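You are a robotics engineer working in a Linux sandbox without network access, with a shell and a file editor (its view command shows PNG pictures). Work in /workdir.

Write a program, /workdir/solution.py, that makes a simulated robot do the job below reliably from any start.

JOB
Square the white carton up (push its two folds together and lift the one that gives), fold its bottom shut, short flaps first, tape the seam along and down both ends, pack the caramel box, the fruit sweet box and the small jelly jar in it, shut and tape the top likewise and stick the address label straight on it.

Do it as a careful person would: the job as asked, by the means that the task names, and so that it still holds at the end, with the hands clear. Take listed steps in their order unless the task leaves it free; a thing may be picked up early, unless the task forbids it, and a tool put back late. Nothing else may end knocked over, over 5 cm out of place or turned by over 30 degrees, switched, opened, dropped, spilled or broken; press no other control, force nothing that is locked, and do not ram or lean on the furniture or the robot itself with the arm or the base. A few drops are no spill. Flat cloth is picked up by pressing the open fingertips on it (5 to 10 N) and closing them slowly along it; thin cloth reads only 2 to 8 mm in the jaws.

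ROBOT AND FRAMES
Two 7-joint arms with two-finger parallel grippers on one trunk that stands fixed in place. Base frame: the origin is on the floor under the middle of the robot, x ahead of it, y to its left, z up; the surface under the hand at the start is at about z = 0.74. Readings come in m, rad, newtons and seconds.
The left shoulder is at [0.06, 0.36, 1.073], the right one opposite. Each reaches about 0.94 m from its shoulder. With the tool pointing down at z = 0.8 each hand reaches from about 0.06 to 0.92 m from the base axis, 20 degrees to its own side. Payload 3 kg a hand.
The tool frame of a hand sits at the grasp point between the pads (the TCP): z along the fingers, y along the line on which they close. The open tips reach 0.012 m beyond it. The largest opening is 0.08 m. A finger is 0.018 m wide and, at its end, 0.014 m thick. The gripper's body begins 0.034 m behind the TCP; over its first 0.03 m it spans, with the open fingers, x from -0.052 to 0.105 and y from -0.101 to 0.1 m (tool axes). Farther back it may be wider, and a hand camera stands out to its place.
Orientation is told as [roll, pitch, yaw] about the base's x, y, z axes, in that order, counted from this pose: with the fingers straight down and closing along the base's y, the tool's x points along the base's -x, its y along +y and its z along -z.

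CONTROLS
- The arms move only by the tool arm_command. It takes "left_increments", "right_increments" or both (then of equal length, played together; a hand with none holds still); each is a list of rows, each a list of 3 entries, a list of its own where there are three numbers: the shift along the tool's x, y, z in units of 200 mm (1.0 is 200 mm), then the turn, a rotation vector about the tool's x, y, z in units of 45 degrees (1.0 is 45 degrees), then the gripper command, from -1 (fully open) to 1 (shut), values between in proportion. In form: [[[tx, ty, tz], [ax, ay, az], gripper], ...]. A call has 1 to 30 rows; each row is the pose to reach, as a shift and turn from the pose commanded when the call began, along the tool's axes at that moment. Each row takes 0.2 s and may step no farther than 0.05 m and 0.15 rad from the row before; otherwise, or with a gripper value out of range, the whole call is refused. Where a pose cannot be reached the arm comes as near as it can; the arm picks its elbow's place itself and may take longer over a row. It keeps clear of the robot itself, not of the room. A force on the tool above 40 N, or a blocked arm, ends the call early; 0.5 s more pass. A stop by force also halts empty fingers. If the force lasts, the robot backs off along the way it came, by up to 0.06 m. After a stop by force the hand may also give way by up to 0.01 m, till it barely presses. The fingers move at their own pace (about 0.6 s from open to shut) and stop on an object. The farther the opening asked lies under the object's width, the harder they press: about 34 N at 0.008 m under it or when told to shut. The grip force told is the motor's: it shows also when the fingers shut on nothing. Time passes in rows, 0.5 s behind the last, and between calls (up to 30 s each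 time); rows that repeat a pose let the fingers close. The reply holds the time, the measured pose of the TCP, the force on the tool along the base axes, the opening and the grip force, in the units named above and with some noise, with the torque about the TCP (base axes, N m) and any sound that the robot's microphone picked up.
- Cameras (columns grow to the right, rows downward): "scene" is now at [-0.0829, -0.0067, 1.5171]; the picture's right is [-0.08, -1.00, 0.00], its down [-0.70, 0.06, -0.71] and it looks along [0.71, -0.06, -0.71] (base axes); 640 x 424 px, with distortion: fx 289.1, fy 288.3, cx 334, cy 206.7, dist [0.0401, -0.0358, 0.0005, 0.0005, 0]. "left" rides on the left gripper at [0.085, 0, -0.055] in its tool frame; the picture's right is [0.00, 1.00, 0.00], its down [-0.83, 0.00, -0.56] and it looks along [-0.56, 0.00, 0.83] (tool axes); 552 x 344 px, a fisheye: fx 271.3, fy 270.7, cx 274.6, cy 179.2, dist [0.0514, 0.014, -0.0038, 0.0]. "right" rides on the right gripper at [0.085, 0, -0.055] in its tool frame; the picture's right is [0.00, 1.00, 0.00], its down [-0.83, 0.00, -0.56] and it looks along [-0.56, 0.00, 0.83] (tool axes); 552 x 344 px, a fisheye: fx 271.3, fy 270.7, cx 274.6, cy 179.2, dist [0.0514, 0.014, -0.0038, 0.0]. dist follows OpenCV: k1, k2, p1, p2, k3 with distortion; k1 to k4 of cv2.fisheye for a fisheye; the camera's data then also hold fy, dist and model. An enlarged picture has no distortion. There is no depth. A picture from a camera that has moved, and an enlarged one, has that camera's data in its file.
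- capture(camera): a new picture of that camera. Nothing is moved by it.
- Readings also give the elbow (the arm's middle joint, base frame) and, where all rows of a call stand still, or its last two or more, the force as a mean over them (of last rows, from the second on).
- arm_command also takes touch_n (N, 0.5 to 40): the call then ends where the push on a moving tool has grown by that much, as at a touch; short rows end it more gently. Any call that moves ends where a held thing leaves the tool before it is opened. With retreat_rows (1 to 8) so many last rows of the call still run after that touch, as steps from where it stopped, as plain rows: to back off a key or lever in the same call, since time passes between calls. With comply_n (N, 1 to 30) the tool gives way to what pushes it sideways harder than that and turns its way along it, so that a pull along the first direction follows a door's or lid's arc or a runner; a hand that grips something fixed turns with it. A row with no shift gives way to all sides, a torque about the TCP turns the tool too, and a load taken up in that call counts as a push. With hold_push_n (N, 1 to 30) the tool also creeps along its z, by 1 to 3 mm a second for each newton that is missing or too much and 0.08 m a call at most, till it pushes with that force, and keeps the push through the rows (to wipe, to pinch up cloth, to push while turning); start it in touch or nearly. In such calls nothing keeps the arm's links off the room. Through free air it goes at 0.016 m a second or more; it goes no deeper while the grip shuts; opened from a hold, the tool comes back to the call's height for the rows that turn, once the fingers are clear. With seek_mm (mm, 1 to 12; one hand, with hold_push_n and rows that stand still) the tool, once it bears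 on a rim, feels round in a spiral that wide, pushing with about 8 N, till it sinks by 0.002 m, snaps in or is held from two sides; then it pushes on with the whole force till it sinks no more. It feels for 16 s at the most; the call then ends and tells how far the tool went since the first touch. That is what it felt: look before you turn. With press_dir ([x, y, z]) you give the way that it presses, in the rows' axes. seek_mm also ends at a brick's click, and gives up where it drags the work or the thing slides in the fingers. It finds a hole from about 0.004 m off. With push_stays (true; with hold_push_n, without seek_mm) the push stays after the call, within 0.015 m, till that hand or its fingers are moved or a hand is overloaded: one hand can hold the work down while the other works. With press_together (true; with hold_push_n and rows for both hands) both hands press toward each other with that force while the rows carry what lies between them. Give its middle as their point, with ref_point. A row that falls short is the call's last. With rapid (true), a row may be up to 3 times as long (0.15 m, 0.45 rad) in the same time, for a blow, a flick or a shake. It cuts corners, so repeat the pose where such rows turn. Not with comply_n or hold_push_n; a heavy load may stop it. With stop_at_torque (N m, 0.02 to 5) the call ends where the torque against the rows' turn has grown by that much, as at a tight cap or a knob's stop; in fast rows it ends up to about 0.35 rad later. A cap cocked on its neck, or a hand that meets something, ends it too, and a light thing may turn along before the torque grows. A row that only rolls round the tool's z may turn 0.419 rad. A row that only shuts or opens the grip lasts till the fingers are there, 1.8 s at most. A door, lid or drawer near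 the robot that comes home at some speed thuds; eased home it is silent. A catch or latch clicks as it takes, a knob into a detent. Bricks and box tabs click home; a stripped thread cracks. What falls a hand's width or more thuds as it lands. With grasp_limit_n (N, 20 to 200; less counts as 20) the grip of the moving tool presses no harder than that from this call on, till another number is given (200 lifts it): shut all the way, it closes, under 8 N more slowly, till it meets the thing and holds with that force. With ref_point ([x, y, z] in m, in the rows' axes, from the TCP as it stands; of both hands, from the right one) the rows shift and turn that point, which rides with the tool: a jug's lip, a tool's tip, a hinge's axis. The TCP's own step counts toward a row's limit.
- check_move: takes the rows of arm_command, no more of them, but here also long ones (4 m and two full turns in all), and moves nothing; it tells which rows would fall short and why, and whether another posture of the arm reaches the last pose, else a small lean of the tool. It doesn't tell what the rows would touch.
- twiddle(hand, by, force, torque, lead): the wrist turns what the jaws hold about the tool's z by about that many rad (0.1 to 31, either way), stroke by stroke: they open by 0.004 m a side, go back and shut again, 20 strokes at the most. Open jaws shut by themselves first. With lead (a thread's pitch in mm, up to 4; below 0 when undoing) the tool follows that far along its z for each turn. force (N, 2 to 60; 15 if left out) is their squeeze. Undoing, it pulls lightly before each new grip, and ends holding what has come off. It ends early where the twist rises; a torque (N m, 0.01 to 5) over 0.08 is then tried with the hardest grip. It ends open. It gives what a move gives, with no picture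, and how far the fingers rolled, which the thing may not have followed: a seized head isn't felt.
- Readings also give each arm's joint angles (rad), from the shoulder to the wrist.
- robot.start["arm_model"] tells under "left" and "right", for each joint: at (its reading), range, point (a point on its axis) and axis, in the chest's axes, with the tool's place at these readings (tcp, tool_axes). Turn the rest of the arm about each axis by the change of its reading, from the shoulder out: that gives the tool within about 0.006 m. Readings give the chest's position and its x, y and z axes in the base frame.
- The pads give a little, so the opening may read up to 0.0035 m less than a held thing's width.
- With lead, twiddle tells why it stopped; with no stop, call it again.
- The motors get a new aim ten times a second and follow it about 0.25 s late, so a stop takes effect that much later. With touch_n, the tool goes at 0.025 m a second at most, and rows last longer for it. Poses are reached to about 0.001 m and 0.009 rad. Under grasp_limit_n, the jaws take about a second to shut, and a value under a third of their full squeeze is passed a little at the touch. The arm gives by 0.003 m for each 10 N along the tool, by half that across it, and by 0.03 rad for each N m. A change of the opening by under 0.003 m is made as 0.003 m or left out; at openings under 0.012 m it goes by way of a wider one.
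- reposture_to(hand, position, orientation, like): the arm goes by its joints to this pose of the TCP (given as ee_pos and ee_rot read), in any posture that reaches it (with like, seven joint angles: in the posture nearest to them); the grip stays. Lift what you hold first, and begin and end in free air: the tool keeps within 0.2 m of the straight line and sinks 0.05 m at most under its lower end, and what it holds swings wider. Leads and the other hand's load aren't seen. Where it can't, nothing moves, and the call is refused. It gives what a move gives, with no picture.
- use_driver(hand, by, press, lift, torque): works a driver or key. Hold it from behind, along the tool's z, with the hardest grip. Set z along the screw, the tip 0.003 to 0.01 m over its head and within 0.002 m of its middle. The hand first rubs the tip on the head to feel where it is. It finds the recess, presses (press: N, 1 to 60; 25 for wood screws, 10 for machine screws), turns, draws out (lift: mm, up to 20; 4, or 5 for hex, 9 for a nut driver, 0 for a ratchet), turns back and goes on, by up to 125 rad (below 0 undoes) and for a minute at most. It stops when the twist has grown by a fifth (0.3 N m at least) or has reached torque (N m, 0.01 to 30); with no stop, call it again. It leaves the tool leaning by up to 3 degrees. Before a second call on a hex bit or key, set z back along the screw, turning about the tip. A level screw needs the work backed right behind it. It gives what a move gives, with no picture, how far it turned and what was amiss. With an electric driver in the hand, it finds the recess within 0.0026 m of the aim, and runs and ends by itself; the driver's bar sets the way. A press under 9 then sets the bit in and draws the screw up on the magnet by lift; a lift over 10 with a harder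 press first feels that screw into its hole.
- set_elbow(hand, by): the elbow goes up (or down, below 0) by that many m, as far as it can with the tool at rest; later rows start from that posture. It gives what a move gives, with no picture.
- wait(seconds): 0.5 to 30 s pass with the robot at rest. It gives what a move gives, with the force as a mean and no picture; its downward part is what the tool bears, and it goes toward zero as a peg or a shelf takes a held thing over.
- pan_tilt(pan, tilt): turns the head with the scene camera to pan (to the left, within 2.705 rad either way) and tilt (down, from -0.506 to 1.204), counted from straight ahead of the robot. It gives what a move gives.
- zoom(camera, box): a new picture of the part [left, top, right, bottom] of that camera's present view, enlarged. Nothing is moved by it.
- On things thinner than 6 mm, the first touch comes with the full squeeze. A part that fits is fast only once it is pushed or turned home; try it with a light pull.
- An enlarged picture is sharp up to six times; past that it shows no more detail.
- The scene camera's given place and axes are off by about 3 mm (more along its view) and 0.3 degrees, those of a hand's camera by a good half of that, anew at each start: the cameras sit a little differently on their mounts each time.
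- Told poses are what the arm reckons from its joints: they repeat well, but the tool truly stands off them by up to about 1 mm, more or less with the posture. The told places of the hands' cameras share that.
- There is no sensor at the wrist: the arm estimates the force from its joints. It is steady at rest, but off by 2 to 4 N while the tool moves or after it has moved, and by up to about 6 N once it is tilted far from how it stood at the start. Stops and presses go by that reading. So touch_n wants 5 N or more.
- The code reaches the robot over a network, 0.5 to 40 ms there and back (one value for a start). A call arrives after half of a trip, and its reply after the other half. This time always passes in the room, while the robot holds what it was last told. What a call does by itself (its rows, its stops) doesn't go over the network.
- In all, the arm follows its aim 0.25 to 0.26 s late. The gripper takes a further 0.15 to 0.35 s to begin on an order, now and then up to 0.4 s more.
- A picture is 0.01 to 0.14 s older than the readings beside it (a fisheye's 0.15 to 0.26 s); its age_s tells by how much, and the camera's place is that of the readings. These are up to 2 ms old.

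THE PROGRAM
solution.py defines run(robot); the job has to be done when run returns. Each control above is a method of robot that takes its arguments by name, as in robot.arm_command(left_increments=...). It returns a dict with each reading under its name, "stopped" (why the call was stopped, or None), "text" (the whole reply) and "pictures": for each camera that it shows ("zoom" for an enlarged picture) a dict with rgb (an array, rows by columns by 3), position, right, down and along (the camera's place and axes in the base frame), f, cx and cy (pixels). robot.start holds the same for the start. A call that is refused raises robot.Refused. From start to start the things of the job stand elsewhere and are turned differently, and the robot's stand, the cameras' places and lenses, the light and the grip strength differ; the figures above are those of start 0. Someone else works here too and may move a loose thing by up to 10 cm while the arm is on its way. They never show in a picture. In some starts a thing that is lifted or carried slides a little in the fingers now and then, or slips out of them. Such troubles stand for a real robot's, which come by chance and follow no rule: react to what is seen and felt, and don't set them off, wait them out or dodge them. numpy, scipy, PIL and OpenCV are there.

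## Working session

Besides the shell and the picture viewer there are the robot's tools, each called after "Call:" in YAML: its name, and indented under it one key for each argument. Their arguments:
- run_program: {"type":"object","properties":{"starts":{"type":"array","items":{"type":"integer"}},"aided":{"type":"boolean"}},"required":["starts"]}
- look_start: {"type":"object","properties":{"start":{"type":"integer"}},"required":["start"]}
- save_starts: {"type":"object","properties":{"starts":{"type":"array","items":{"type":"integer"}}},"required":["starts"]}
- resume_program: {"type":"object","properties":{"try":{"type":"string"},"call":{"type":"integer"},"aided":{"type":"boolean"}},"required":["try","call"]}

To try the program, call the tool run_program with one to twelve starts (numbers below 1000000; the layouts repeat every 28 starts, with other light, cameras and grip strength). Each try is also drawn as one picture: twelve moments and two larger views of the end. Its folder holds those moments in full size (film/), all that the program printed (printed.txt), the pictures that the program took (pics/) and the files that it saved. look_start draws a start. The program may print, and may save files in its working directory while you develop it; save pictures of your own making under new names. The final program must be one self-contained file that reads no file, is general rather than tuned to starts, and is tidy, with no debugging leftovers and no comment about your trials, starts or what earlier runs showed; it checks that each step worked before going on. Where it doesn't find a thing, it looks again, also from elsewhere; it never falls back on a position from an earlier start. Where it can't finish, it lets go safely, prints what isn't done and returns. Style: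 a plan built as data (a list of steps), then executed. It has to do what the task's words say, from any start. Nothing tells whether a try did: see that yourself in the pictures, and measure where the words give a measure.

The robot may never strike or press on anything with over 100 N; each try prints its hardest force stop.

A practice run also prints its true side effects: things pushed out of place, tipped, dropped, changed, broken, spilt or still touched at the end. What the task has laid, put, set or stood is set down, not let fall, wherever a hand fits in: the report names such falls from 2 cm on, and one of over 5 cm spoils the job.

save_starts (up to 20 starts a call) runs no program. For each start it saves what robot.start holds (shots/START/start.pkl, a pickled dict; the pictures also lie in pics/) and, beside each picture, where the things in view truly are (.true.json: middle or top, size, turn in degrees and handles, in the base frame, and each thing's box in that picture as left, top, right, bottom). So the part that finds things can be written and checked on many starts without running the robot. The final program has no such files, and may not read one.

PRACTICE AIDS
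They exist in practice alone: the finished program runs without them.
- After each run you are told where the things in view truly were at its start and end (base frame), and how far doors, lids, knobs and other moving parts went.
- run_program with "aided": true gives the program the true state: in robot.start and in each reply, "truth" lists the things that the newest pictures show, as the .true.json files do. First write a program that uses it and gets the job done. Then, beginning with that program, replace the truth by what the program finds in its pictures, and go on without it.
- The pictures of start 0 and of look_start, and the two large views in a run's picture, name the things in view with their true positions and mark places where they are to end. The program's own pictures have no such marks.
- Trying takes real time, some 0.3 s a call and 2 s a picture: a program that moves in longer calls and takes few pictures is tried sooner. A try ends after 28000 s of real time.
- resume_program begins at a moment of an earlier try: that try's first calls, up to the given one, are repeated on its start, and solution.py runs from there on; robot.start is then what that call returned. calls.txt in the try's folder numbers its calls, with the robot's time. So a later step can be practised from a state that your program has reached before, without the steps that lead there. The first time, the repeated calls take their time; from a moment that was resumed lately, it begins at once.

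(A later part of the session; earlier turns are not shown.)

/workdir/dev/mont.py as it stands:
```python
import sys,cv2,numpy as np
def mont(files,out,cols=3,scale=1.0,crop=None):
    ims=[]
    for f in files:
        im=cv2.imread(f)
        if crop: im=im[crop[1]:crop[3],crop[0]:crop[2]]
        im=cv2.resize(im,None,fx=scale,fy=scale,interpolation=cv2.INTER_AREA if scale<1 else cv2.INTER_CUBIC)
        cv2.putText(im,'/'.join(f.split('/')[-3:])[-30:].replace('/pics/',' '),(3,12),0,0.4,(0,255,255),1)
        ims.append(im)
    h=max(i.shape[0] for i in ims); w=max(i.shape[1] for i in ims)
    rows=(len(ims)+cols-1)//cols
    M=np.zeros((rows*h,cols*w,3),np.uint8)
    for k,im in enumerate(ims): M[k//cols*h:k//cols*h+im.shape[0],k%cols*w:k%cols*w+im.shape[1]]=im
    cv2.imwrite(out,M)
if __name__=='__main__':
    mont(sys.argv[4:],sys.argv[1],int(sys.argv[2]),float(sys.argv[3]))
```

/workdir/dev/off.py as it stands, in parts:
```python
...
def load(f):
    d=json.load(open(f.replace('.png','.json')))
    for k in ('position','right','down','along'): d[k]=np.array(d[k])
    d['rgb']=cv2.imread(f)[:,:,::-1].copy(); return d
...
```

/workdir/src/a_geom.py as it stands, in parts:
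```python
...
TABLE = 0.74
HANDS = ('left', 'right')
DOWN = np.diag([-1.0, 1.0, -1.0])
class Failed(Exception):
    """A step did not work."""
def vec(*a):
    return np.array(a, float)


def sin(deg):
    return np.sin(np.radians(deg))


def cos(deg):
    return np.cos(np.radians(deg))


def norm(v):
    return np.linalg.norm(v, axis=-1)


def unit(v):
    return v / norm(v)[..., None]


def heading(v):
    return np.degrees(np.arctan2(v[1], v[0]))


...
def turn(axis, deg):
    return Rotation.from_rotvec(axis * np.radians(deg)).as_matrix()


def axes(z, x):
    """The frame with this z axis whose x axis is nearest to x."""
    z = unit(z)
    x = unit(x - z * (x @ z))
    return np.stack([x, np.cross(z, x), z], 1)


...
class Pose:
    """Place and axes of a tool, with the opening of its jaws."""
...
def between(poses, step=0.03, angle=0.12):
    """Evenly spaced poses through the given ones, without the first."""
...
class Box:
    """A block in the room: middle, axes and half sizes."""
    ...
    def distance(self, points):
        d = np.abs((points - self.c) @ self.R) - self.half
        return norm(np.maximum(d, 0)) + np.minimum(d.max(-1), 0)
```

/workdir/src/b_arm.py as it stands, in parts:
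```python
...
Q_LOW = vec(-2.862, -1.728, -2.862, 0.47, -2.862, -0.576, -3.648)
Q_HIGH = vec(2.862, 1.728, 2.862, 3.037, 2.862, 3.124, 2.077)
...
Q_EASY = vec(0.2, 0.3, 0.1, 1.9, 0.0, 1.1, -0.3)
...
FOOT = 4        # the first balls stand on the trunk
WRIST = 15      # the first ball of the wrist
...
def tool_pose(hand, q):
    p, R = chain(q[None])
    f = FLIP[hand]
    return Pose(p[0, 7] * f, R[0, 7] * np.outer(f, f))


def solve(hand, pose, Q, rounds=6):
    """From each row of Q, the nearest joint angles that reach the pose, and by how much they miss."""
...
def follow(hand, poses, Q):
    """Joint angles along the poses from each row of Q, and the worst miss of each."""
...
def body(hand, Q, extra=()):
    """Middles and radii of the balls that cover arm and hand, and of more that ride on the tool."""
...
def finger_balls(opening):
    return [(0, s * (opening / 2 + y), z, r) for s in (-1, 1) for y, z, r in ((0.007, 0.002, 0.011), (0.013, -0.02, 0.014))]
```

```bash
cd /workdir; cat > src/c_rig.py <<'E'
# ---------------------------------------------------------------- moving the robot

def other(hand):
    return HANDS[hand == 'left']


class Rig:
    """The robot, with what is known of the room round it."""

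    def __init__(self, robot):
        self.robot = robot
        self.reading = robot.wait(seconds=0.5)
        self.opening = {h: self.width(h) for h in HANDS}
        self.load = {h: [] for h in HANDS}
        self.room = {'table': Box((1.0, 0, TABLE - 0.2), np.eye(3), (0.62, 1.5, 0.2)),
                     'trunk': Box((-0.15, 0, 1.0), np.eye(3), (0.15, 0.13, 0.62))}
        self.random = np.random.default_rng(0)

    def joints(self, hand):
        return np.array(self.reading[hand + '_joint angles'])

    def pose(self, hand):
        R = Rotation.from_euler('xyz', self.reading[hand + '_ee_rot']).as_matrix() @ DOWN
        return Pose(self.reading[hand + '_ee_pos'], R, self.opening[hand])

    def force(self, hand):
        return np.array(self.reading[hand + '_ft_force'])

    def width(self, hand):
        return self.reading[hand + '_grip_width']

    def play(self, paths, **options):
        """Runs the rows of one hand or both; tells whether they were stopped early."""
        count = max(map(len, paths.values()))
        for first in range(0, count, 30):
            rows = {}
            for hand, path in paths.items():
                now = self.pose(hand)
                part = [path[min(i, len(path) - 1)] for i in range(first, min(count, first + 30))]
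                rows[hand + '_increments'] = [
                    [(now.R.T @ (to.p - now.p) / 0.2).tolist(),
                     (Rotation.from_matrix(now.R.T @ to.R).as_rotvec(degrees=True) / 45).tolist(),
                     float(np.clip(1 - to.opening / 0.04, -1, 1))] for to in part]
                self.opening[hand] = part[-1].opening
            self.reading = self.robot.arm_command(**rows, **options)
            if self.reading['stopped']:
                return True
        return False

    def move(self, hand, *poses, step=0.02, **options):
        return self.play({hand: between([self.pose(hand), *poses], step)}, **options)

    def move_both(self, goals, step=0.02, **options):
        return self.play({h: between([self.pose(h), goals[h]], step) for h in goals}, **options)

    def jaws(self, hand, opening, **options):
        self.play({hand: [self.pose(hand).jaws(opening)]}, **options)

    def balls(self, hand, Q, opening=None):
        fingers = finger_balls(self.opening[hand] if opening is None else opening)
        return body(hand, Q, fingers + self.load[hand])

    def clearance(self, hand, Q, ignore=(), opening=None):
        """For each row of joint angles, the least gap between this arm and anything else."""
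        middles, radii = self.balls(hand, Q, opening)
        gaps = [(box.distance(middles[:, FOOT:]) - radii[FOOT:]).min(1)
                for name, box in self.room.items() if name.split()[0] not in ignore]
        near = norm(middles[:, WRIST:, None] - middles[:, None, :FOOT + 1])
        gaps.append((near - radii[WRIST:, None] - radii[:FOOT + 1]).min((1, 2)) - 0.02)
        if 'arm' not in ignore:
            theirs, sizes = self.balls(other(hand), self.joints(other(hand))[None])
            gaps.append((norm(middles[:, :, None] - theirs) - radii[:, None] - sizes).min((1, 2)) - 0.01)
        return np.min(gaps, 0)

    def postures(self, hand, poses, ignore=()):
        """Joint tracks on which the arm can follow these poses, best first, each with its cost."""
        seeds = np.vstack([self.joints(hand), np.clip(self.random.normal(Q_EASY, 0.9, (90, 7)), Q_LOW, Q_HIGH)])
        Q, miss = solve(hand, poses[0], seeds, 25)
        if miss.min() > 5e-4:
            return []
        tracks, miss = follow(hand, poses[:1] + between(poses, 0.04, 0.15), Q[miss <= 5e-4])
        found = []
        for track in tracks[miss < 1e-3]:
            slack = np.minimum(track - Q_LOW, Q_HIGH - track).min()
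            gap = self.clearance(hand, track, ignore, poses[0].opening).min()
            middles, radii = body(hand, track)
            links = min((box.distance(middles[:, FOOT:WRIST]) - radii[FOOT:WRIST]).min() for box in self.room.values())
            if gap > 0 and links > 0.015:
                cost = (0.1 * norm(track - Q_EASY).mean() + 0.05 * norm(track[0] - self.joints(hand))
                        + 0.05 * norm(np.diff(track, axis=0)).sum() + 3 * max(0, 0.3 - slack) + 10 * max(0, 0.07 - links))
                found.append((cost, track))
        return sorted(found, key=lambda f: f[0])

    def route(self, hand, goal):
        """Joint angles by way of which the arm gets to the goal through free air."""
        start = self.joints(hand)
        ends = self.clearance(hand, np.array([start, goal])) - 0.002

        def free(a, b):
            Q = np.linspace(a, b, int(np.abs(b - a).max() / 0.04) + 2)
            need = np.minimum(ends[0] + 0.04 * norm(Q - start), ends[1] + 0.04 * norm(Q - goal))
            return (self.clearance(hand, Q) > np.minimum(0.03, need)).all()

        if free(start, goal):
            return [goal]
        trees = [[[start]], [[goal]]]
        for i in range(600):
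            share = self.random.uniform(-0.2, 1.2)
            via = np.clip(self.random.normal(start + share * (goal - start), min(0.8, 0.15 + i / 200)), Q_LOW + 0.05, Q_HIGH - 0.05)
            if self.clearance(hand, via[None])[0] < 0.03:
                continue
            joined = []
            for tree in trees:
                nearest = sorted(tree[1:], key=lambda branch: norm(branch[-1] - via))[:2]
                branch = next((b for b in tree[:1] + nearest if free(b[-1], via)), None)
                if branch:
                    tree.append(branch + [via])
                    joined.append(branch)
            if len(joined) == 2:
                return joined[0][1:] + [via] + joined[1][::-1]
        return None

    def swing(self, hand, goal):
        start = self.joints(hand)
        for q in np.linspace(start, goal, int(np.abs(goal - start)[:6].max() / 0.7) + 2)[1:]:
            to = tool_pose(hand, q)
            self.reading = self.robot.reposture_to(
                hand=hand, position=to.p.tolist(), like=q.tolist(),
                orientation=Rotation.from_matrix(to.R @ DOWN).as_euler('xyz').tolist())
            if self.reading['stopped']:
                raise Failed('the %s arm met something' % hand)

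    def travel(self, hand, choices):
        """Takes the arm to the beginning of the first of these joint tracks that it can get to."""
        for _, track in choices[:6]:
            way = self.route(hand, track[0])
            try:
                for q in way or []:
                    self.swing(hand, q)
            except self.robot.Refused:
                continue
            if way:
                return
        raise Failed('the %s arm finds no way there' % hand)

    def approach(self, hand, poses, ignore=()):
        self.travel(hand, self.postures(hand, poses, ignore))


E
cat > dev/dbg.py <<'E'
# ---- dev helpers
import time as _time, os as _os
np.set_printoptions(suppress=True, linewidth=200)
def truth(rep): return {t['name']: t for t in rep.get('truth', [])}
def ang(rep):
    return ' '.join('%s=%.0f' % (''.join(w[0] for w in t['name'].split()[2:4]), t['now']) for t in sorted(rep.get('truth', []), key=lambda t: t['name'].split()[::-1]) if 'now' in t and 'flap' in t['name'] and abs(t['now']) > 1.5)
def ctrue(rep):
    T = truth(rep); th = 90.0
    for n, f in (('left wall', 0), ('right wall', 0), ('back wall', 1)):
        if 'white carton ' + n in T: th = T['white carton ' + n]['now']; th = 180 - th if f else th
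    e = vec(cos(th), 0, sin(th)); nr = vec(sin(th), 0, -cos(th))
    mid = {'front': -e * 0.085 - Z * 0.00175, 'back': e * 0.085 + Z * 0.00175, 'right': X * 0.12 + nr * 0.00175, 'left': -X * 0.12 - nr * 0.00175}
    M, P = [], []
    for n, t in T.items():
        wd = n.split()
        if n == 'white carton': M.append(mid['front']); P.append(t['centre'])
        elif wd[-1] == 'wall':
            M.append(mid[wd[2]]); P.append(t['centre'])
            M.append({'right': X * 0.12 - e * 0.085, 'back': X * 0.12 + e * 0.085, 'left': -X * 0.12 + e * 0.085}[wd[2]]); P.append(t['pivot'])
        elif wd[-1] == 'flap':
            M.append(mid[wd[2]] + Y * (0.0495 if wd[2] in ('left', 'right') else 0.053) * (1 if wd[3] == 'top' else -1)); P.append(t['pivot'])
    if len(M) < 3: return None
    M, P = np.array(M), np.array(P)
    R = Rotation.align_vectors(P - P.mean(0), M - M.mean(0))[0].as_matrix()
    return P.mean(0) - R @ M.mean(0), R, th
def say(rig, tag='', C=np.eye(3), rep=None):
    r = rig.reading; c = ctrue(rep or r)
    print(tag, 't%.0f' % r['time'], 'FL', (C.T @ r['left_ft_force']).round(1), 'FR', (C.T @ r['right_ft_force']).round(1), ang(rep or r),
          '' if c is None else 'th=%.1f c=%s yaw=%.1f v=%s' % (c[2], c[0].round(3), heading(c[1][:, 0]), c[1][:, 1].round(2)), r.get('sound', ''))
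class Spy:
    def __init__(s, r): s.r = r; s.start = r.start; s.Refused = r.Refused; s.t = 0; s.T = truth(r.start)
    def __getattr__(s, n):
        def f(**kw):
            try: rep = getattr(s.r, n)(**kw)
            except s.r.Refused as e: print('  REFUSED', n, str(e)[:200]); raise
            s.T.update(truth(rep))
            if rep.get('stopped') and 'as much as was asked' not in rep['stopped']: print('  STOP', rep['stopped'][:160])
            if n == 'reposture_to':
                d = np.abs(np.array(rep[kw['hand'] + '_joint angles']) - kw['like']).max()
                if d > 0.03: print('  reposture off by %.2f' % d, np.round(kw['like'], 2), rep[kw['hand'] + '_joint angles'])
            return rep
        return f
def zoomat(rig, cam, P, rad):
    if cam == 'scene':
        pos = vec(-0.083, 0, 1.517); pan, tilt = rig.reading['head pan, tilt']; R = turn(Z, np.degrees(pan)) @ turn(Y, np.degrees(tilt))
        d = R.T @ (P - pos); c = vec(325 - 289 * d[1] / d[0], 210 - 289 * d[2] / d[0]); W, H = 640, 424
    else:
        t = rig.pose(cam); d = np.array([[0, 1, 0], [-0.8266, 0, -0.5628], [-0.5628, 0, 0.8266]]) @ (t.R.T @ (P - t.p) - vec(0.085, 0, -0.055))
        c = vec(275, 175) + 271 * unit(d[:2] + 1e-9) * np.arctan2(norm(d[:2]), d[2]); W, H = 552, 344
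    h = 280 * rad / norm(d)
    return rig.robot.zoom(camera=cam, box=[int(round(v)) for v in (max(0, c[0] - h * 1.5), max(0, c[1] - h), min(W, c[0] + h * 1.5), min(H, c[1] + h))])
E
cat > dev/mk.sh <<'E'
#!/bin/bash
cd /workdir; cat src/a_geom.py src/b_arm.py src/c_rig.py dev/dbg.py ${@:-dev/e1.py} > solution.py; python3 -m py_compile solution.py
E
cat > dev/g0.py <<'E'
GRIP = vec(-0.045, -0.018, 0); ROLLER = vec(0.141, -0.05, 0)
ROL = (ROLLER - GRIP) * vec(-1, 1, -1)
def gun_load(): return [(*((vec(x, y, 0) - GRIP) * vec(-1, 1, -1)), r) for x, y, r in ((0.037, 0.008, 0.06), (0.13, -0.04, 0.035), (-0.14, -0.018, 0.02), (-0.1, -0.018, 0.02))]
class G:
    def __init__(s, rig, c, u, top):
        s.rig = rig; s.u = u; s.w = np.cross(Z, u); s.o = vec(c[0], c[1], top); s.C = np.stack([u, s.w, Z], 1)
    def at(s, a, b, h): return s.o + s.C @ vec(a, b, h)
    def gun(s, a, h, g):
        R = axes(s.w, -s.u * cos(g) + Z * sin(g))
        return Pose(s.at(a, 0, h) - R @ ROL, R, 0)
    def hold(s, a, h=0): return Pose(s.at(a, 0, 0.012 + h), axes(-Z, -s.u), 0.08)
    def say(s, tag):
        rig = s.rig; say(rig, tag, s.C); T = truth(rig.reading); t = rig.pose('right')
        out = ['   roller', (s.C.T @ (t.p + t.R @ ROL - s.o)).round(4), 'tq', (t.R.T @ rig.reading['right_torque']).round(2)]
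        if 'red tape gun' in T: g = T['red tape gun']; out += ['gun in tool', (t.R.T @ (g['centre'] - t.p)).round(3), (t.R.T @ (g['handles'][0] - t.p)).round(3)]
        out += [v for k, v in T.items() if 'tape' in k and 'gun' not in k]
        print(*out)
E
tail -1 runs/027_start20/calls.txt; cat > dev/e1.py <<'E'
def run(robot):
    robot = Spy(robot); rig = Rig(robot)
    c, C, th = ctrue(rig.reading); u = vec(*C[:2, 0], 0); g = G(rig, c, u, c[2] + 0.0565); print(c, u)
    rig.room['carton'] = Box(c, g.C, (0.125, 0.09, 0.12))
    rig.room['leaflet'] = Box((1.05, -0.15, 0.87), np.eye(3), (0.14, 0.25, 0.14))
    Rg = turn(Z, -1); og = vec(0.759, -0.453, 0.769)
    rig.room['gun'] = Box(og, Rg, (0.154, 0.063, 0.029)); rig.room['feeder'] = Box((0.502, -0.596, 0.777), np.eye(3), (0.07, 0.07, 0.04))
    grip = Pose(og + Rg @ GRIP, Rg @ DOWN, 0.05)
    rig.approach('right', [grip + Z * 0.08, grip], ['gun']); say(rig, 'over')
    rig.move('right', grip, step=0.01); rig.jaws('right', 0, grasp_limit_n=200); print(rig.width('right'), rig.reading['right_grasp_force'])
    rig.move('right', grip.jaws(0) + Z * 0.1, step=0.01); del rig.room['gun']; rig.load['right'] = gun_load()
    robot.capture(camera='right'); rig.reading = robot.wait(seconds=0.5); g.say('lifted')
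    rig.approach('left', [g.hold(-0.07, 0.08), g.hold(-0.07)], ['carton']); say(rig, 'over')
    rig.move('left', g.hold(-0.07, 0.0), step=0.005); rig.play({'left': [rig.pose('left')] * 5}, hold_push_n=18, push_stays=True); g.say('held')
    path = [g.gun(0.16, -0.05, 125), g.gun(0.136, 0, 125), g.gun(0.12, 0.0125, 90), g.gun(0.05, 0.0125, 90), g.gun(-0.12, 0.0125, 45), g.gun(-0.136, -0.06, -10), g.gun(-0.136, -0.06, 55)]
    rig.approach('right', path, ['carton', 'arm']); g.say('ready'); print(rig.joints('left'), rig.joints('right'))
    robot.capture(camera='right'); robot.capture(camera='left'); zoomat(rig, 'scene', g.at(0.05, 0, 0), 0.2)
E
dev/mk.sh dev/g0.py dev/e1.py
```

```text
121 416.6 s zoom
```

Call:
resume_program:
  try: "027_start20"
  call: 119
  aided: true

```text
start 20: the program crashed; ended at 440 s after 14 calls; force stops 0; side effects: gift carton back bottom is still touched; gift carton front bottom is still touched; gift gun is still touched; picture: runs/028_start20/film.png
truly, at the start (base frame, m): white carton middle [0.556, -0.059, 0.742], turned -78.0 degrees; caramel box middle [0.693, 0.192, 0.757], turned 68.0 degrees; white carton inside top [0.51, -0.068, 0.828], turned -78.0 degrees; fruit sweet box middle [0.559, 0.241, 0.755], turned 117.0 degrees; small jelly jar middle [0.862, 0.005, 0.769], turned 155.0 degrees; address label middle [0.476, -0.594, 0.815], turned -94.0 degrees; white carton back bottom flap middle [0.496, -0.244, 0.752], turned to 0.0 degrees (shut 90.0, open 0.0); white carton back wall middle [0.59, -0.225, 0.752], turned to 178.0 degrees (shut 90.0, open 0.0); white carton left wall middle [0.549, -0.024, 0.749], turned to 2.0 degrees (shut 90.0, open 0.0); white carton left top flap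 middle [0.64, -0.006, 0.749], turned to 0.0 degrees (shut 90.0, open 0.0); white carton back top flap middle [0.685, -0.206, 0.752], turned to 0.0 degrees (shut 90.0, open 0.0); white carton left bottom flap middle [0.459, -0.043, 0.749], turned to 0.0 degrees (shut 90.0, open 0.0); white carton front top flap middle [0.651, -0.039, 0.742], turned to 0.0 degrees (shut 90.0, open 0.0); white carton front bottom flap middle [0.462, -0.078, 0.742], turned to 0.0 degrees (shut 90.0, open 0.0); red tape gun middle [0.759, -0.453, 0.769], turned -1.0 degrees; label feeder middle [0.502, -0.596, 0.777], turned -94.0 degrees
truly, at the end (base frame, m): white carton middle [0.529, -0.137, 0.879], turned -56.0 degrees; caramel box middle [0.693, 0.192, 0.757], turned 68.0 degrees; white carton inside top [0.6, -0.088, 0.926], turned -56.0 degrees; fruit sweet box middle [0.559, 0.241, 0.755], turned 117.0 degrees; small jelly jar middle [0.862, 0.005, 0.769], turned 155.0 degrees; address label middle [0.476, -0.594, 0.815], turned -94.0 degrees; white carton left bottom flap middle [0.556, -0.023, 0.926], turned to 92.9 degrees (shut 90.0, open 0.0); red tape gun middle [0.756, -0.454, 0.855], turned -1.0 degrees; white carton back bottom flap middle [0.636, -0.064, 0.932], turned to 90.4 degrees (shut 90.0, open 0.0); white carton front bottom flap middle [0.564, -0.113, 0.932], turned to 90.4 degrees (shut 90.0, open 0.0); white carton left wall middle [0.531, 0.012, 0.879], turned to 89.8 degrees (shut 90.0, open 0.0); white carton back wall middle [0.672, -0.039, 0.879], turned to 90.2 degrees (shut 90.0, open 0.0); white carton right bottom flap middle [0.645, -0.153, 0.927], turned to 92.2 degrees (shut 90.0, open 0.0); white carton left top flap middle [0.531, 0.012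, 0.787], turned to -0.0 degrees (shut 90.0, open 0.0); white carton back top flap middle [0.671, -0.04, 0.783], turned to 1.4 degrees (shut 90.0, open 0.0); white carton front top flap middle [0.529, -0.137, 0.783], turned to 0.3 degrees (shut 90.0, open 0.0)
truly, parts that move: white carton back bottom flap turns from 90 (shut) to 0 (open) degrees: 0 at the start, -0.1 to 90.4 on the way, 90.4 at the end; white carton back wall turns from 90 (shut) to 0 (open) degrees: 178 at the start, 90 to 178 on the way, 90.2 at the end; white carton left wall turns from 90 (shut) to 0 (open) degrees: 2 at the start, 2 to 90 on the way, 89.8 at the end; white carton left top flap turns from 90 (shut) to 0 (open) degrees: 0 at the start, 0 to 0 on the way, -0 at the end; white carton back top flap turns from 90 (shut) to 0 (open) degrees: 0 at the start, 0 to 4.3 on the way, 1.4 at the end; white carton left bottom flap turns from 90 (shut) to 0 (open) degrees: 0 at the start, 0 to 93 on the way, 92.9 at the end; white carton front top flap turns from 90 (shut) to 0 (open) degrees: 0 at the start, -2.7 to 1 on the way, 0.3 at the end; white carton front bottom flap turns from 90 (shut) to 0 (open) degrees: 0 at the start, 0 to 90.4 on the way, 90.4 at the end
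[ 0.60072362 -0.08792617  0.879     ] [ 0.56573808 -0.824585    0.        ]
over t423 FL [ 0.1  0.9 -0.1] FR [ 0.1 -0.1  0.8] bb=50 fb=50 lb=93 rb=92 bt=2 th=89.8 c=[ 0.601 -0.088  0.879] yaw=-55.5 v=[ 0. -0. -1.] 
0.022 22.8
lifted t431 FL [ 0.2 -0.2 -0.1] FR [ 0.3  2.  -4.5] bb=50 fb=50 lb=93 rb=92 bt=2 th=89.8 c=[ 0.601 -0.088  0.879] yaw=-55.5 v=[-0.  0. -1.] 
   roller [ 0.5131  0.0088 -0.0665] tq [ 0.26  0.49 -0.16] gun in tool [-0.045  0.018  0.002] [ 0.049 -0.    -0.002]
  reposture off by 0.04 [ 0.42  0.31  0.26  1.78 -0.09  1.06 -0.25] [0.386, 0.311, 0.307, 1.785, -0.106, 1.061, -0.241]
over t435 FL [-0.2 -1.7 -1.2] FR [ 0.6 -0.6 -3.6] bb=50 fb=50 lb=93 rb=92 th=89.8 c=[ 0.601 -0.088  0.879] yaw=-55.6 v=[-0.  0. -1.] 
held t440 FL [-2.  -2.  16.3] FR [ 1.1  0.1 -3.5] bb=90 fb=90 lb=93 rb=92 th=89.8 c=[ 0.6   -0.088  0.879] yaw=-55.5 v=[-0.  0. -1.] 
   roller [ 0.5127  0.0087 -0.0667] tq [ 0.22  0.14 -0.2 ] gun in tool [-0.043  0.017  0.014] [ 0.046  0.001 -0.015]
Traceback (most recent call last):
  File "solution.py", line 431, in run
    rig.approach('right', path, ['carton', 'arm']); g.say('ready'); print(rig.joints('left'), rig.joints('right'))
    ~~~~~~~~~~~~^^^^^^^^^^^^^^^^^^^^^^^^^^^^^^^^^^
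  File "solution.py", line 345, in approach
    self.travel(hand, self.postures(hand, poses, ignore))
    ~~~~~~~~~~~^^^^^^^^^^^^^^^^^^^^^^^^^^^^^^^^^^^^^^^^^^
  File "solution.py", line 342, in travel
    raise Failed('the %s arm finds no way there' % hand)
<run_path>.Failed: the right arm finds no way there
```

```bash
cd /workdir; tail -15 runs/028_start20/calls.txt; cat > dev/e1.py <<'E'
def run(robot):
    robot = Spy(robot); rig = Rig(robot)
    t = robot.T['red tape gun']
    for x, dz in ((-0.045, 0), (-0.036, 0), (-0.048, -0.012)):
        robot.capture(camera='right'); t = robot.T['red tape gun']; Rg = turn(Z, t['yaw']); og = np.array(t['centre'])
        grip = Pose(og + Rg @ vec(x, -0.018, dz), Rg @ DOWN, 0.05)
        rig.approach('right', [grip + Z * 0.08, grip], ['table'])
        if x == -0.045: robot.capture(camera='right')
        rig.move('right', grip, step=0.01); rig.jaws('right', 0); print(x, dz, rig.width('right'), rig.reading['right_grasp_force'])
        rig.move('right', grip.jaws(0) + Z * 0.08, step=0.01)
        for i in range(4):
            p = rig.pose('right'); g = robot.T['red tape gun']
            print(rig.reading['time'], rig.reading['right_grasp_force'], (p.R.T @ (g['centre'] - p.p)).round(3), (p.R.T @ (g['handles'][0] - p.p)).round(3), g['tilt'], rig.reading['right_torque'], rig.reading['right_ft_force'])
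            rig.reading = robot.wait(seconds=4)
        robot.capture(camera='right')
        rig.move('right', grip.jaws(0), step=0.005); rig.jaws('right', 0.05); rig.move('right', grip + Z * 0.08)
E
dev/mk.sh dev/g0.py dev/e1.py
```

```text
119 415.3 s arm_command
120 416.3 s wait
121 417.8 s reposture_to
122 419.3 s reposture_to
123 421.1 s reposture_to
124 422.9 s reposture_to
125 425.2 s arm_command
126 427.0 s arm_command
127 429.7 s arm_command
128 429.7 s capture
129 430.7 s wait
130 432.1 s reposture_to
131 434.8 s reposture_to
132 438.7 s arm_command
133 440.2 s arm_command
```

Call:
run_program:
  starts: [20,8]
  aided: true

```text
start 20: the program ran to its end; ended at 96 s after 42 calls; force stops 0; side effects: none; picture: runs/029_start20/film.png
truly, at the start (base frame, m): white carton middle [0.556, -0.059, 0.742], turned -78.0 degrees; caramel box middle [0.693, 0.192, 0.757], turned 68.0 degrees; white carton inside top [0.51, -0.068, 0.828], turned -78.0 degrees; fruit sweet box middle [0.559, 0.241, 0.755], turned 117.0 degrees; small jelly jar middle [0.862, 0.005, 0.769], turned 155.0 degrees; address label middle [0.476, -0.594, 0.815], turned -94.0 degrees; white carton back bottom flap middle [0.496, -0.244, 0.752], turned to 0.0 degrees (shut 90.0, open 0.0); white carton back wall middle [0.59, -0.225, 0.752], turned to 178.0 degrees (shut 90.0, open 0.0); white carton left wall middle [0.549, -0.024, 0.749], turned to 2.0 degrees (shut 90.0, open 0.0); white carton left top flap middle [0.64, -0.006, 0.749], turned to 0.0 degrees (shut 90.0, open 0.0); white carton back top flap middle [0.685, -0.206, 0.752], turned to 0.0 degrees (shut 90.0, open 0.0); white carton left bottom flap middle [0.459, -0.043, 0.749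], turned to 0.0 degrees (shut 90.0, open 0.0); white carton front top flap middle [0.651, -0.039, 0.742], turned to 0.0 degrees (shut 90.0, open 0.0); white carton front bottom flap middle [0.462, -0.078, 0.742], turned to 0.0 degrees (shut 90.0, open 0.0); red tape gun middle [0.759, -0.453, 0.769], turned -1.0 degrees; label feeder middle [0.502, -0.596, 0.777], turned -94.0 degrees
truly, at the end (base frame, m): white carton middle [0.556, -0.059, 0.742], turned -78.0 degrees; caramel box middle [0.693, 0.192, 0.757], turned 68.0 degrees; white carton inside top [0.51, -0.068, 0.828], turned -78.0 degrees; fruit sweet box middle [0.559, 0.241, 0.755], turned 117.0 degrees; small jelly jar middle [0.862, 0.005, 0.769], turned 155.0 degrees; address label middle [0.476, -0.594, 0.815], turned -94.0 degrees; red tape gun middle [0.761, -0.456, 0.769], turned -1.0 degrees; label feeder middle [0.502, -0.596, 0.777], turned -94.0 degrees; white carton right top flap middle [0.688, -0.241, 0.745], turned to -0.0 degrees (shut 90.0, open 0.0); white carton right wall middle [0.598, -0.26, 0.745], turned to 2.0 degrees (shut 90.0, open 0.0); white carton back top flap middle [0.685, -0.206, 0.752], turned to 0.0 degrees (shut 90.0, open 0.0); white carton back wall middle [0.59, -0.225, 0.752], turned to 178.0 degrees (shut 90.0, open 0.0); white carton right bottom flap middle [0.507, -0.278, 0.745], turned to -0.0 degrees (shut 90.0, open 0.0); white carton back bottom flap middle [0.496, -0.244, 0.752], turned to 0.0 degrees (shut 90.0, open 0.0); white carton left wall middle [0.549, -0.024, 0.749], turned to 2.0 degrees (shut 90.0, open 0.0); white carton left top flap middle [0.64, -0.006, 0.749], turned to 0.0 degrees (shut 90.0, open 0.0)
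truly, parts that move: white carton back bottom flap turns from 90 (shut) to 0 (open) degrees: 0 at the start, 0 to 0 on the way, 0 at the end; white carton back wall turns from 90 (shut) to 0 (open) degrees: 178 at the start, 178 to 178 on the way, 178 at the end; white carton left wall turns from 90 (shut) to 0 (open) degrees: 2 at the start, 2 to 2 on the way, 2 at the end; white carton left top flap turns from 90 (shut) to 0 (open) degrees: 0 at the start, 0 to 0 on the way, 0 at the end; white carton back top flap turns from 90 (shut) to 0 (open) degrees: 0 at the start, 0 to 0 on the way, 0 at the end; white carton left bottom flap turns from 90 (shut) to 0 (open) degrees: 0 at the start, 0 to 0 on the way, 0 at the end; white carton front top flap turns from 90 (shut) to 0 (open) degrees: 0 at the start, 0 to 0 on the way, 0 at the end; white carton front bottom flap turns from 90 (shut) to 0 (open) degrees: 0 at the start, 0 to 0 on the way, 0 at the end
-0.045 0 0.022 22.6
9.2 22.9 [-0.042  0.018  0.016] [ 0.046  0.001 -0.014] 20 [-0.14, 0.4, 0.07] [0.8, 0.7, -4.5]
13.7 22.9 [-0.043  0.018  0.016] [ 0.046 -0.    -0.014] 19 [-0.23, 0.42, 0.06] [0.8, 0.8, -4.6]
18.2 23.4 [-0.043  0.018  0.016] [ 0.046 -0.    -0.014] 19 [-0.23, 0.42, 0.06] [0.8, 0.8, -4.6]
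22.8 23.1 [-0.043  0.018  0.016] [ 0.046 -0.    -0.014] 19 [-0.23, 0.42, 0.06] [0.8, 0.8, -4.7]
-0.036 0 0.022 23.2
40.6 23.0 [-0.035  0.018  0.001] [0.058 0.    0.   ] 0 [0.14, 0.36, 0.12] [1.0, -1.1, -4.8]
45.1 23.3 [-0.035  0.018  0.001] [0.058 0.    0.   ] 0 [0.11, 0.36, 0.1] [0.9, -1.0, -4.7]
49.6 23.0 [-0.035  0.018  0.001] [0.058 0.    0.   ] 0 [0.11, 0.37, 0.1] [0.9, -1.0, -4.7]
54.1 23.0 [-0.035  0.018  0.001] [0.058 0.    0.   ] 0 [0.13, 0.36, 0.1] [0.9, -1.2, -4.8]
-0.048 -0.012 0.022 23.2
71.6 22.6 [-0.05   0.017 -0.002] [ 0.042 -0.    -0.02 ] 11 [-0.22, 0.35, 0.0] [0.3, -0.7, -6.3]
76.1 23.1 [-0.05   0.017 -0.002] [ 0.041 -0.    -0.02 ] 11 [-0.23, 0.35, -0.01] [0.4, -0.6, -6.0]
80.6 23.0 [-0.05   0.017 -0.002] [ 0.041 -0.    -0.02 ] 11 [-0.23, 0.35, 0.0] [0.4, -0.7, -6.0]
85.1 22.7 [-0.05   0.017 -0.002] [ 0.041 -0.    -0.02 ] 11 [-0.23, 0.35, 0.0] [0.4, -0.7, -6.1]

start 8: the program ran to its end; ended at 93 s after 41 calls; force stops 2, the hardest at 48 N; side effects: none; picture: runs/029_start8/film.png
truly, at the start (base frame, m): white carton middle [0.651, 0.08, 0.742], turned -92.0 degrees; caramel box middle [0.602, 0.397, 0.757], turned 100.0 degrees; white carton inside top [0.604, 0.081, 0.828], turned -92.0 degrees; fruit sweet box middle [0.679, 0.329, 0.755], turned -95.0 degrees; small jelly jar middle [0.774, 0.359, 0.769], turned -64.0 degrees; address label middle [0.555, -0.423, 0.815], turned -92.0 degrees; white carton back bottom flap middle [0.549, -0.087, 0.752], turned to 0.0 degrees (shut 90.0, open 0.0); white carton right bottom flap middle [0.552, -0.122, 0.745], turned to -0.0 degrees (shut 90.0, open 0.0); white carton back wall middle [0.645, -0.09, 0.752], turned to 178.0 degrees (shut 90.0, open 0.0);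 white carton back top flap middle [0.742, -0.093, 0.752], turned to 0.0 degrees (shut 90.0, open 0.0); red tape gun middle [0.672, -0.296, 0.769], turned -2.0 degrees; white carton front bottom flap middle [0.555, 0.083, 0.742], turned to 0.0 degrees (shut 90.0, open 0.0); white carton left bottom flap middle [0.56, 0.118, 0.749], turned to 0.0 degrees (shut 90.0, open 0.0); white carton left wall middle [0.652, 0.115, 0.749], turned to 2.0 degrees (shut 90.0, open 0.0); label feeder middle [0.581, -0.423, 0.777], turned -92.0 degrees; white carton front top flap middle [0.747, 0.077, 0.742], turned to 0.0 degrees (shut 90.0, open 0.0)
truly, at the end (base frame, m): white carton middle [0.651, 0.08, 0.742], turned -92.0 degrees; caramel box middle [0.602, 0.397, 0.757], turned 100.0 degrees; white carton inside top [0.604, 0.081, 0.828], turned -92.0 degrees; fruit sweet box middle [0.679, 0.329, 0.755], turned -95.0 degrees; small jelly jar middle [0.774, 0.359, 0.769], turned -64.0 degrees; address label middle [0.555, -0.423, 0.815], turned -92.0 degrees; red tape gun middle [0.663, -0.323, 0.769], turned 2.0 degrees; label feeder middle [0.581, -0.424, 0.777], turned -92.0 degrees; white carton right wall middle [0.644, -0.125, 0.745], turned to 2.0 degrees (shut 90.0, open 0.0); white carton right bottom flap middle [0.552, -0.122, 0.745], turned to -0.0 degrees (shut 90.0, open 0.0); white carton right top flap middle [0.737, -0.128, 0.745], turned to -0.0 degrees (shut 90.0, open 0.0); white carton back wall middle [0.645, -0.09, 0.752], turned to 178.0 degrees (shut 90.0, open 0.0); white carton back bottom flap middle [0.549, -0.087, 0.752], turned to 0.0 degrees (shut 90.0, open 0.0); white carton back top flap middle [0.742, -0.093, 0.752], turned to 0.0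 degrees (shut 90.0, open 0.0); white carton front bottom flap middle [0.555, 0.083, 0.742], turned to 0.0 degrees (shut 90.0, open 0.0); white carton front top flap middle [0.747, 0.077, 0.742], turned to 0.0 degrees (shut 90.0, open 0.0)
truly, parts that move: white carton back bottom flap turns from 90 (shut) to 0 (open) degrees: 0 at the start, 0 to 0 on the way, 0 at the end; white carton right bottom flap turns from 90 (shut) to 0 (open) degrees: -0 at the start, -0 to -0 on the way, -0 at the end; white carton back wall turns from 90 (shut) to 0 (open) degrees: 178 at the start, 178 to 178 on the way, 178 at the end; white carton back top flap turns from 90 (shut) to 0 (open) degrees: 0 at the start, 0 to 0 on the way, 0 at the end; white carton front bottom flap turns from 90 (shut) to 0 (open) degrees: 0 at the start, 0 to 0 on the way, 0 at the end; white carton left bottom flap turns from 90 (shut) to 0 (open) degrees: 0 at the start, 0 to 0 on the way, 0 at the end; white carton left wall turns from 90 (shut) to 0 (open) degrees: 2 at the start, 2 to 2 on the way, 2 at the end; white carton front top flap turns from 90 (shut) to 0 (open) degrees: 0 at the start, 0 to 0 on the way, 0 at the end
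  reposture off by 0.03 [ 0.16  0.41 -0.07  2.15  0.05  0.58  0.08] [0.126, 0.405, -0.042, 2.152, 0.037, 0.59, 0.087]
-0.045 0 0.0219 30.4
8.7 30.5 [-0.043  0.017  0.011] [ 0.051 -0.     0.009] 2 [-0.2, 0.31, 0.03] [-0.2, -0.4, -2.9]
13.2 29.9 [-0.043  0.017  0.011] [ 0.05  -0.     0.009] 2 [-0.2, 0.29, 0.04] [-0.2, -0.1, -2.9]
17.7 30.5 [-0.043  0.017  0.011] [ 0.051 -0.     0.009] 2 [-0.17, 0.29, 0.04] [-0.2, -0.1, -3.0]
22.2 29.8 [-0.043  0.017  0.011] [ 0.051 -0.     0.009] 2 [-0.17, 0.29, 0.04] [-0.3, -0.2, -3.0]
-0.036 0 0.0222 30.3
39.4 30.2 [-0.036  0.017  0.01 ] [0.058 0.    0.01 ] 2 [-0.2, 0.08, -0.01] [-1.1, 0.7, -4.9]
43.9 30.1 [-0.036  0.017  0.01 ] [0.058 0.    0.01 ] 2 [-0.18, 0.06, -0.03] [-1.0, 0.7, -4.7]
48.5 30.2 [-0.036  0.017  0.01 ] [0.058 0.    0.01 ] 2 [-0.19, 0.07, 0.0] [-0.9, 0.7, -4.7]
53.0 29.6 [-0.036  0.017  0.01 ] [0.058 0.    0.01 ] 2 [-0.2, 0.09, 0.0] [-0.8, 0.8, -4.7]
  STOP stopped in row 8 (right hand): the force on the tool passed its limit at 48 N (the readings are from after the stop); the commanded pose is now the measured one
-0.048 -0.012 0.0216 30.0
  STOP stopped in row 5 (right hand): the held thing left the tool; the commanded pose is now the measured one
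69.6 21.0 [-0.037 -0.001  0.068] [ 0.055 -0.023  0.068] 0 [0.15, -0.19, 0.06] [-2.1, -1.0, -0.5]
74.2 20.7 [-0.037 -0.001  0.068] [ 0.055 -0.023  0.068] 0 [0.14, -0.19, 0.03] [-2.0, -0.9, -0.6]
78.7 20.6 [-0.037 -0.001  0.068] [ 0.055 -0.023  0.068] 0 [0.14, -0.18, 0.03] [-2.1, -0.9, -0.6]
83.2 20.8 [-0.037 -0.001  0.068] [ 0.055 -0.023  0.068] 0 [0.13, -0.19, 0.04] [-2.0, -0.8, -0.5]
  STOP stopped in row 13 (right hand): the force on the tool passed its limit at 48 N (the readings are from after the stop); the commanded pose is now the measured on
```

```bash
cd /workdir; ls runs/029_start8/pics/*.png; python3 dev/mont.py view/m.png 3 1 $(ls runs/029_start20/pics/*right.png | sed -n 2,4p) $(ls runs/029_start8/pics/*right.png | sed -n 2,4p)
```

```text
runs/029_start8/pics/000_left.png
runs/029_start8/pics/000_right.png
runs/029_start8/pics/000_scene.png
runs/029_start8/pics/002_right.png
runs/029_start8/pics/004_right.png
runs/029_start8/pics/015_right.png
runs/029_start8/pics/020_right.png
runs/029_start8/pics/032_right.png
runs/029_start8/pics/037_right.png
runs/029_start8/pics/049_right.png
```

View /workdir/view/m.png

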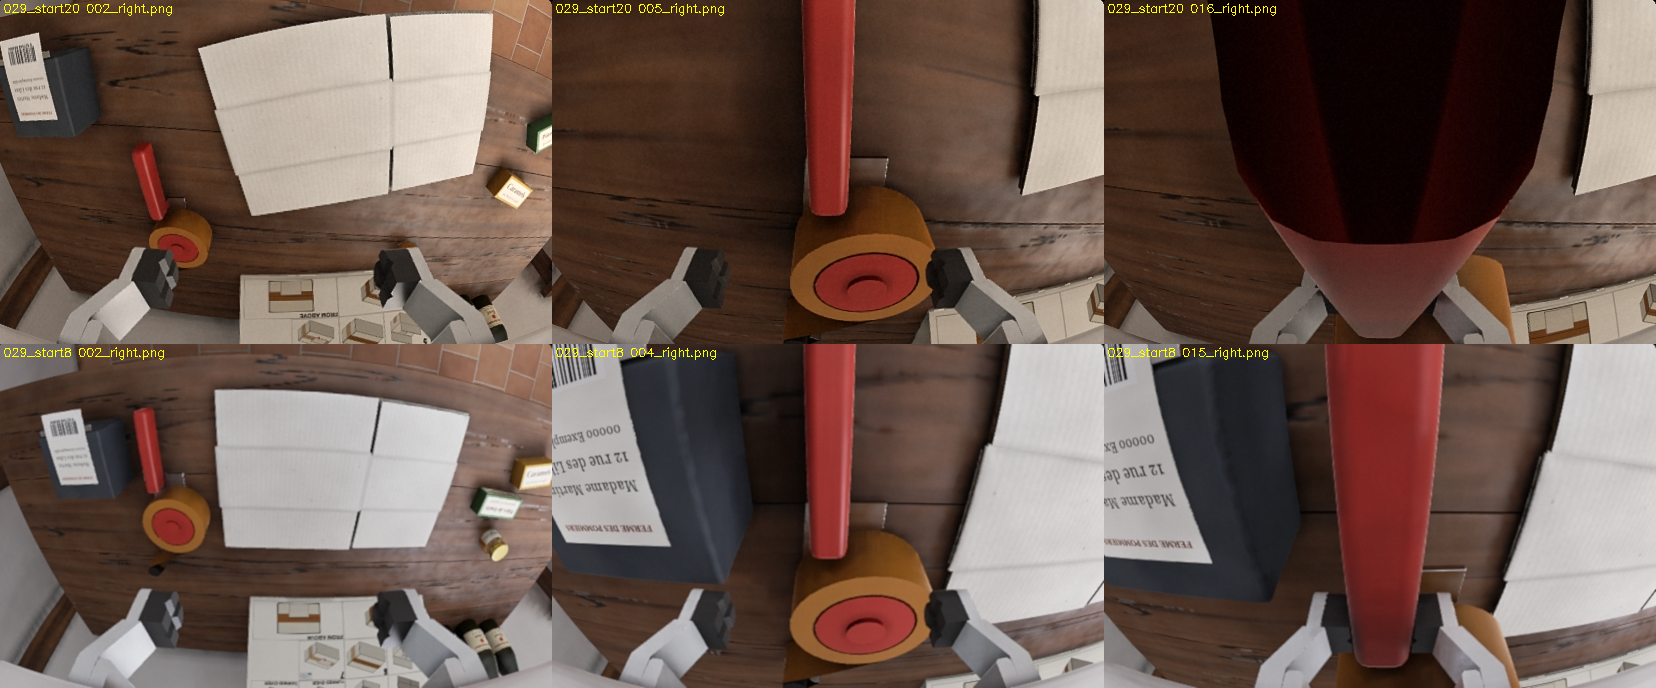

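```bash
cd /workdir
cat > dev/fake.py <<'E'
exec(''.join(open('/workdir/src/%s.py' % n).read() for n in ('a_geom', 'b_arm', 'c_rig')))
np.set_printoptions(suppress=True, linewidth=200)
class Fake:
    def wait(s, **k): return {'left_joint angles': [-0.5, -0.3, 0, 2.4, 0, 1, 0], 'right_joint angles': [-0.5, -0.3, 0, 2.4, 0, 1, 0], 'left_grip_width': 0.08, 'right_grip_width': 0.08}
def best(rig, h, path, ign=('carton', 'arm')):
    f = rig.postures(h, path, ign)
    return (np.minimum(f[0][1] - Q_LOW, Q_HIGH - f[0][1]).min(), f[0][1]) if f else (-1, None)
E
cat > /tmp/t.py <<'E'
exec(open('/workdir/dev/fake.py').read())
rig=Rig(Fake())
GRIP=vec(-0.04,-0.018,0); ROLLER=vec(0.141,-0.05,0)
for cam,phi in ((-1,0),(-1,19),(1,0),(1,27)):
    G=axes(vec(sin(phi),0,-cos(phi)),X*cam)
    print('cam',cam,'phi',phi,'pick',[round(best(rig,'right',[Pose((x,y,0.85),turn(Z,a)@G),Pose((x,y,0.769),turn(Z,a)@G)])[0],2) for x,y,a in ((0.71,-0.47,0),(0.72,-0.05,14),(0.78,-0.25,-10),(0.78,-0.2,10),(0.55,-0.5,-13))])
    for yaw in (0,20,35,50,65):
        out=[]
        for c in ((0.56,-0.1),(0.6,0.2),(0.69,0.1),(0.64,-0.15)):
          for top in (0.935,0.853):
            C=turn(Z,yaw-90); u,w,_=C.T; o=vec(*c,top)
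            def gun(a,h,g):
                R=axes(-w,u*cos(g)-Z*sin(g)); return Pose(o+C@vec(a,0,h)+R@(GRIP-ROLLER),R@G)
            path=[gun(0.16,-0.05,160),gun(0.136,0,160),gun(0.12,0.0125,90),gun(-0.12,0.0125,70),gun(-0.136,0,-10),gun(-0.136,-0.05,-10),gun(-0.136,-0.05,55)]
            out.append(round(best(rig,'right',path,('table','arm'))[0],2))
        print('  yaw',yaw,np.array(out))
E
python3 /tmp/t.py
```

```text
cam -1 phi 0 pick [np.float64(0.95), np.float64(0.76), np.float64(0.76), np.float64(0.73), np.float64(0.67)]
  yaw 0 [-1 -1 -1 -1 -1 -1 -1 -1]
  yaw 20 [-1 -1 -1 -1 -1 -1 -1 -1]
  yaw 35 [-1 -1 -1 -1 -1 -1 -1 -1]
  yaw 50 [-1. -1. -1. -1. -1. -1. -1.  0.]
  yaw 65 [-1.    0.07 -1.   -1.   -1.   -1.   -1.   -1.  ]
cam -1 phi 19 pick [np.float64(0.68), np.float64(0.84), np.float64(0.84), np.float64(0.82), np.float64(0.37)]
  yaw 0 [-1 -1 -1 -1 -1 -1 -1 -1]
  yaw 20 [ 0.16 -1.   -1.   -1.   -1.   -1.   -1.   -1.  ]
  yaw 35 [-1 -1 -1 -1 -1 -1 -1 -1]
  yaw 50 [-1 -1 -1 -1 -1 -1 -1 -1]
  yaw 65 [-1 -1 -1 -1 -1 -1 -1 -1]
cam 1 phi 0 pick [np.float64(0.62), np.float64(0.68), np.float64(0.7), np.float64(0.67), np.float64(0.65)]
  yaw 0 [-1 -1 -1 -1 -1 -1 -1 -1]
  yaw 20 [-1 -1 -1 -1 -1 -1 -1 -1]
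  yaw 35 [-1 -1 -1 -1 -1 -1 -1 -1]
  yaw 50 [-1 -1 -1 -1 -1 -1 -1 -1]
  yaw 65 [-1 -1 -1 -1 -1 -1 -1 -1]
cam 1 phi 27 pick [np.float64(0.58), np.float64(0.8), np.float64(0.82), np.float64(0.77), np.float64(0.5)]
  yaw 0 [-1.   -1.   -1.   -1.   -1.   -1.    0.03 -1.  ]
  yaw 20 [-1 -1 -1 -1 -1 -1 -1 -1]
  yaw 35 [-1 -1 -1 -1 -1 -1 -1 -1]
  yaw 50 [-1 -1 -1 -1 -1 -1 -1 -1]
  yaw 65 [-1 -1 -1 -1 -1 -1 -1 -1]
```

```bash
cd /workdir; cat > /tmp/t.py <<'E'
exec(open('/workdir/dev/fake.py').read())
rig=Rig(Fake())
GRIP=vec(-0.04,-0.018,0); ROLLER=vec(0.141,-0.05,0)
for cam,phi in ((1,0),(1,27)):
    G=axes(vec(sin(phi),0,-cos(phi)),X*cam)
    for yaw in (10,45):
        print(phi,yaw)
        C=turn(Z,yaw-90); u,w,_=C.T; o=vec(0.62,0.05,0.935)
        def gun(a,h,g):
            R=axes(-w,u*cos(g)-Z*sin(g)); return Pose(o+C@vec(a,0,h)+R@(GRIP-ROLLER),R@G)
        for k in [(0.136,0,160),(0.136,0,130),(0.12,0.0125,90),(0,0.0125,70),(-0.12,0.0125,70),(-0.136,0,30),(-0.136,0,-10)]:
            s,t=best(rig,'right',[gun(*k)],('table','arm')); print('  ',k,round(s,2),None if t is None else t[0].round(2))
E
python3 /tmp/t.py
```

```text
0 10
   (0.136, 0, 160) 0.0 [-1.31  1.36  1.34  2.33  2.86  0.87 -3.07]
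   (0.136, 0, 130) -1 None
   (0.12, 0.0125, 90) 0.16 [ 0.39  0.    0.08  2.25 -2.7   0.73 -3.48]
   (0, 0.0125, 70) 0.29 [-0.42  0.71  1.39  2.08 -2.57  1.24  1.74]
   (-0.12, 0.0125, 70) 0.29 [ 0.19  0.61  0.92  1.76 -2.35  1.19  1.78]
   (-0.136, 0, 30) 0.81 [ 1.04  0.82  0.03  1.28 -1.98  1.01  1.16]
   (-0.136, 0, -10) 0.46 [ 1.14  1.18 -0.08  0.93 -1.88  1.    0.48]
0 45
   (0.136, 0, 160) 0.66 [-0.09  0.77  0.27  1.57  2.2   0.87 -1.43]
   (0.136, 0, 130) 0.58 [ 0.08  0.54  0.12  1.71  2.28  0.84 -1.86]
   (0.12, 0.0125, 90) 0.38 [ 0.33  0.27  0.04  1.91  2.48  0.72 -2.62]
   (0, 0.0125, 70) -1 None
   (-0.12, 0.0125, 70) -1 None
   (-0.136, 0, 30) 0.11 [ 0.75  0.31  0.35  2.07 -2.75  0.86  1.72]
   (-0.136, 0, -10) 0.13 [ 0.98  0.57  0.2   2.01 -2.73  1.08  1.08]
27 10
   (0.136, 0, 160) 0.47 [-0.05  0.26  0.08  2.3   2.4   0.94 -1.52]
   (0.136, 0, 130) 0.39 [ 0.19  0.07  0.03  2.21  2.47  0.42 -1.86]
   (0.12, 0.0125, 90) 0.41 [ 2.04 -0.65 -1.47  2.18 -2.05  0.69  1.67]
   (0, 0.0125, 70) 0.58 [ 0.55  0.22  0.22  1.89 -1.55  0.71  1.5 ]
   (-0.12, 0.0125, 70) 0.67 [ 0.82  0.44  0.14  1.57 -1.42  0.87  1.4 ]
   (-0.136, 0, 30) 0.25 [ 1.22  1.12 -0.23  0.72 -1.2   1.26  0.68]
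   (-0.136, 0, -10) -1 None
27 45
   (0.136, 0, 160) 0.71 [-0.43  1.02  0.73  1.35  1.15  0.84 -0.89]
   (0.136, 0, 130) 1.09 [-0.26  0.64  0.55  1.57  1.3   0.67 -1.23]
   (0.12, 0.0125, 90) 0.44 [-0.62  0.62  1.11  1.98 -0.38 -0.13 -0.27]
   (0, 0.0125, 70) 0.6 [-0.43  0.38  1.11  1.92 -2.15  0.21  1.47]
   (-0.12, 0.0125, 70) 0.49 [ 0.16  0.19  0.67  1.95 -1.99  0.26  1.59]
   (-0.136, 0, 30) 0.82 [ 0.65  0.37  0.56  1.97 -2.04  0.97  1.18]
   (-0.136, 0, -10) 0.58 [ 0.95  0.73  0.4   1.88 -2.28  1.48  0.81]
```

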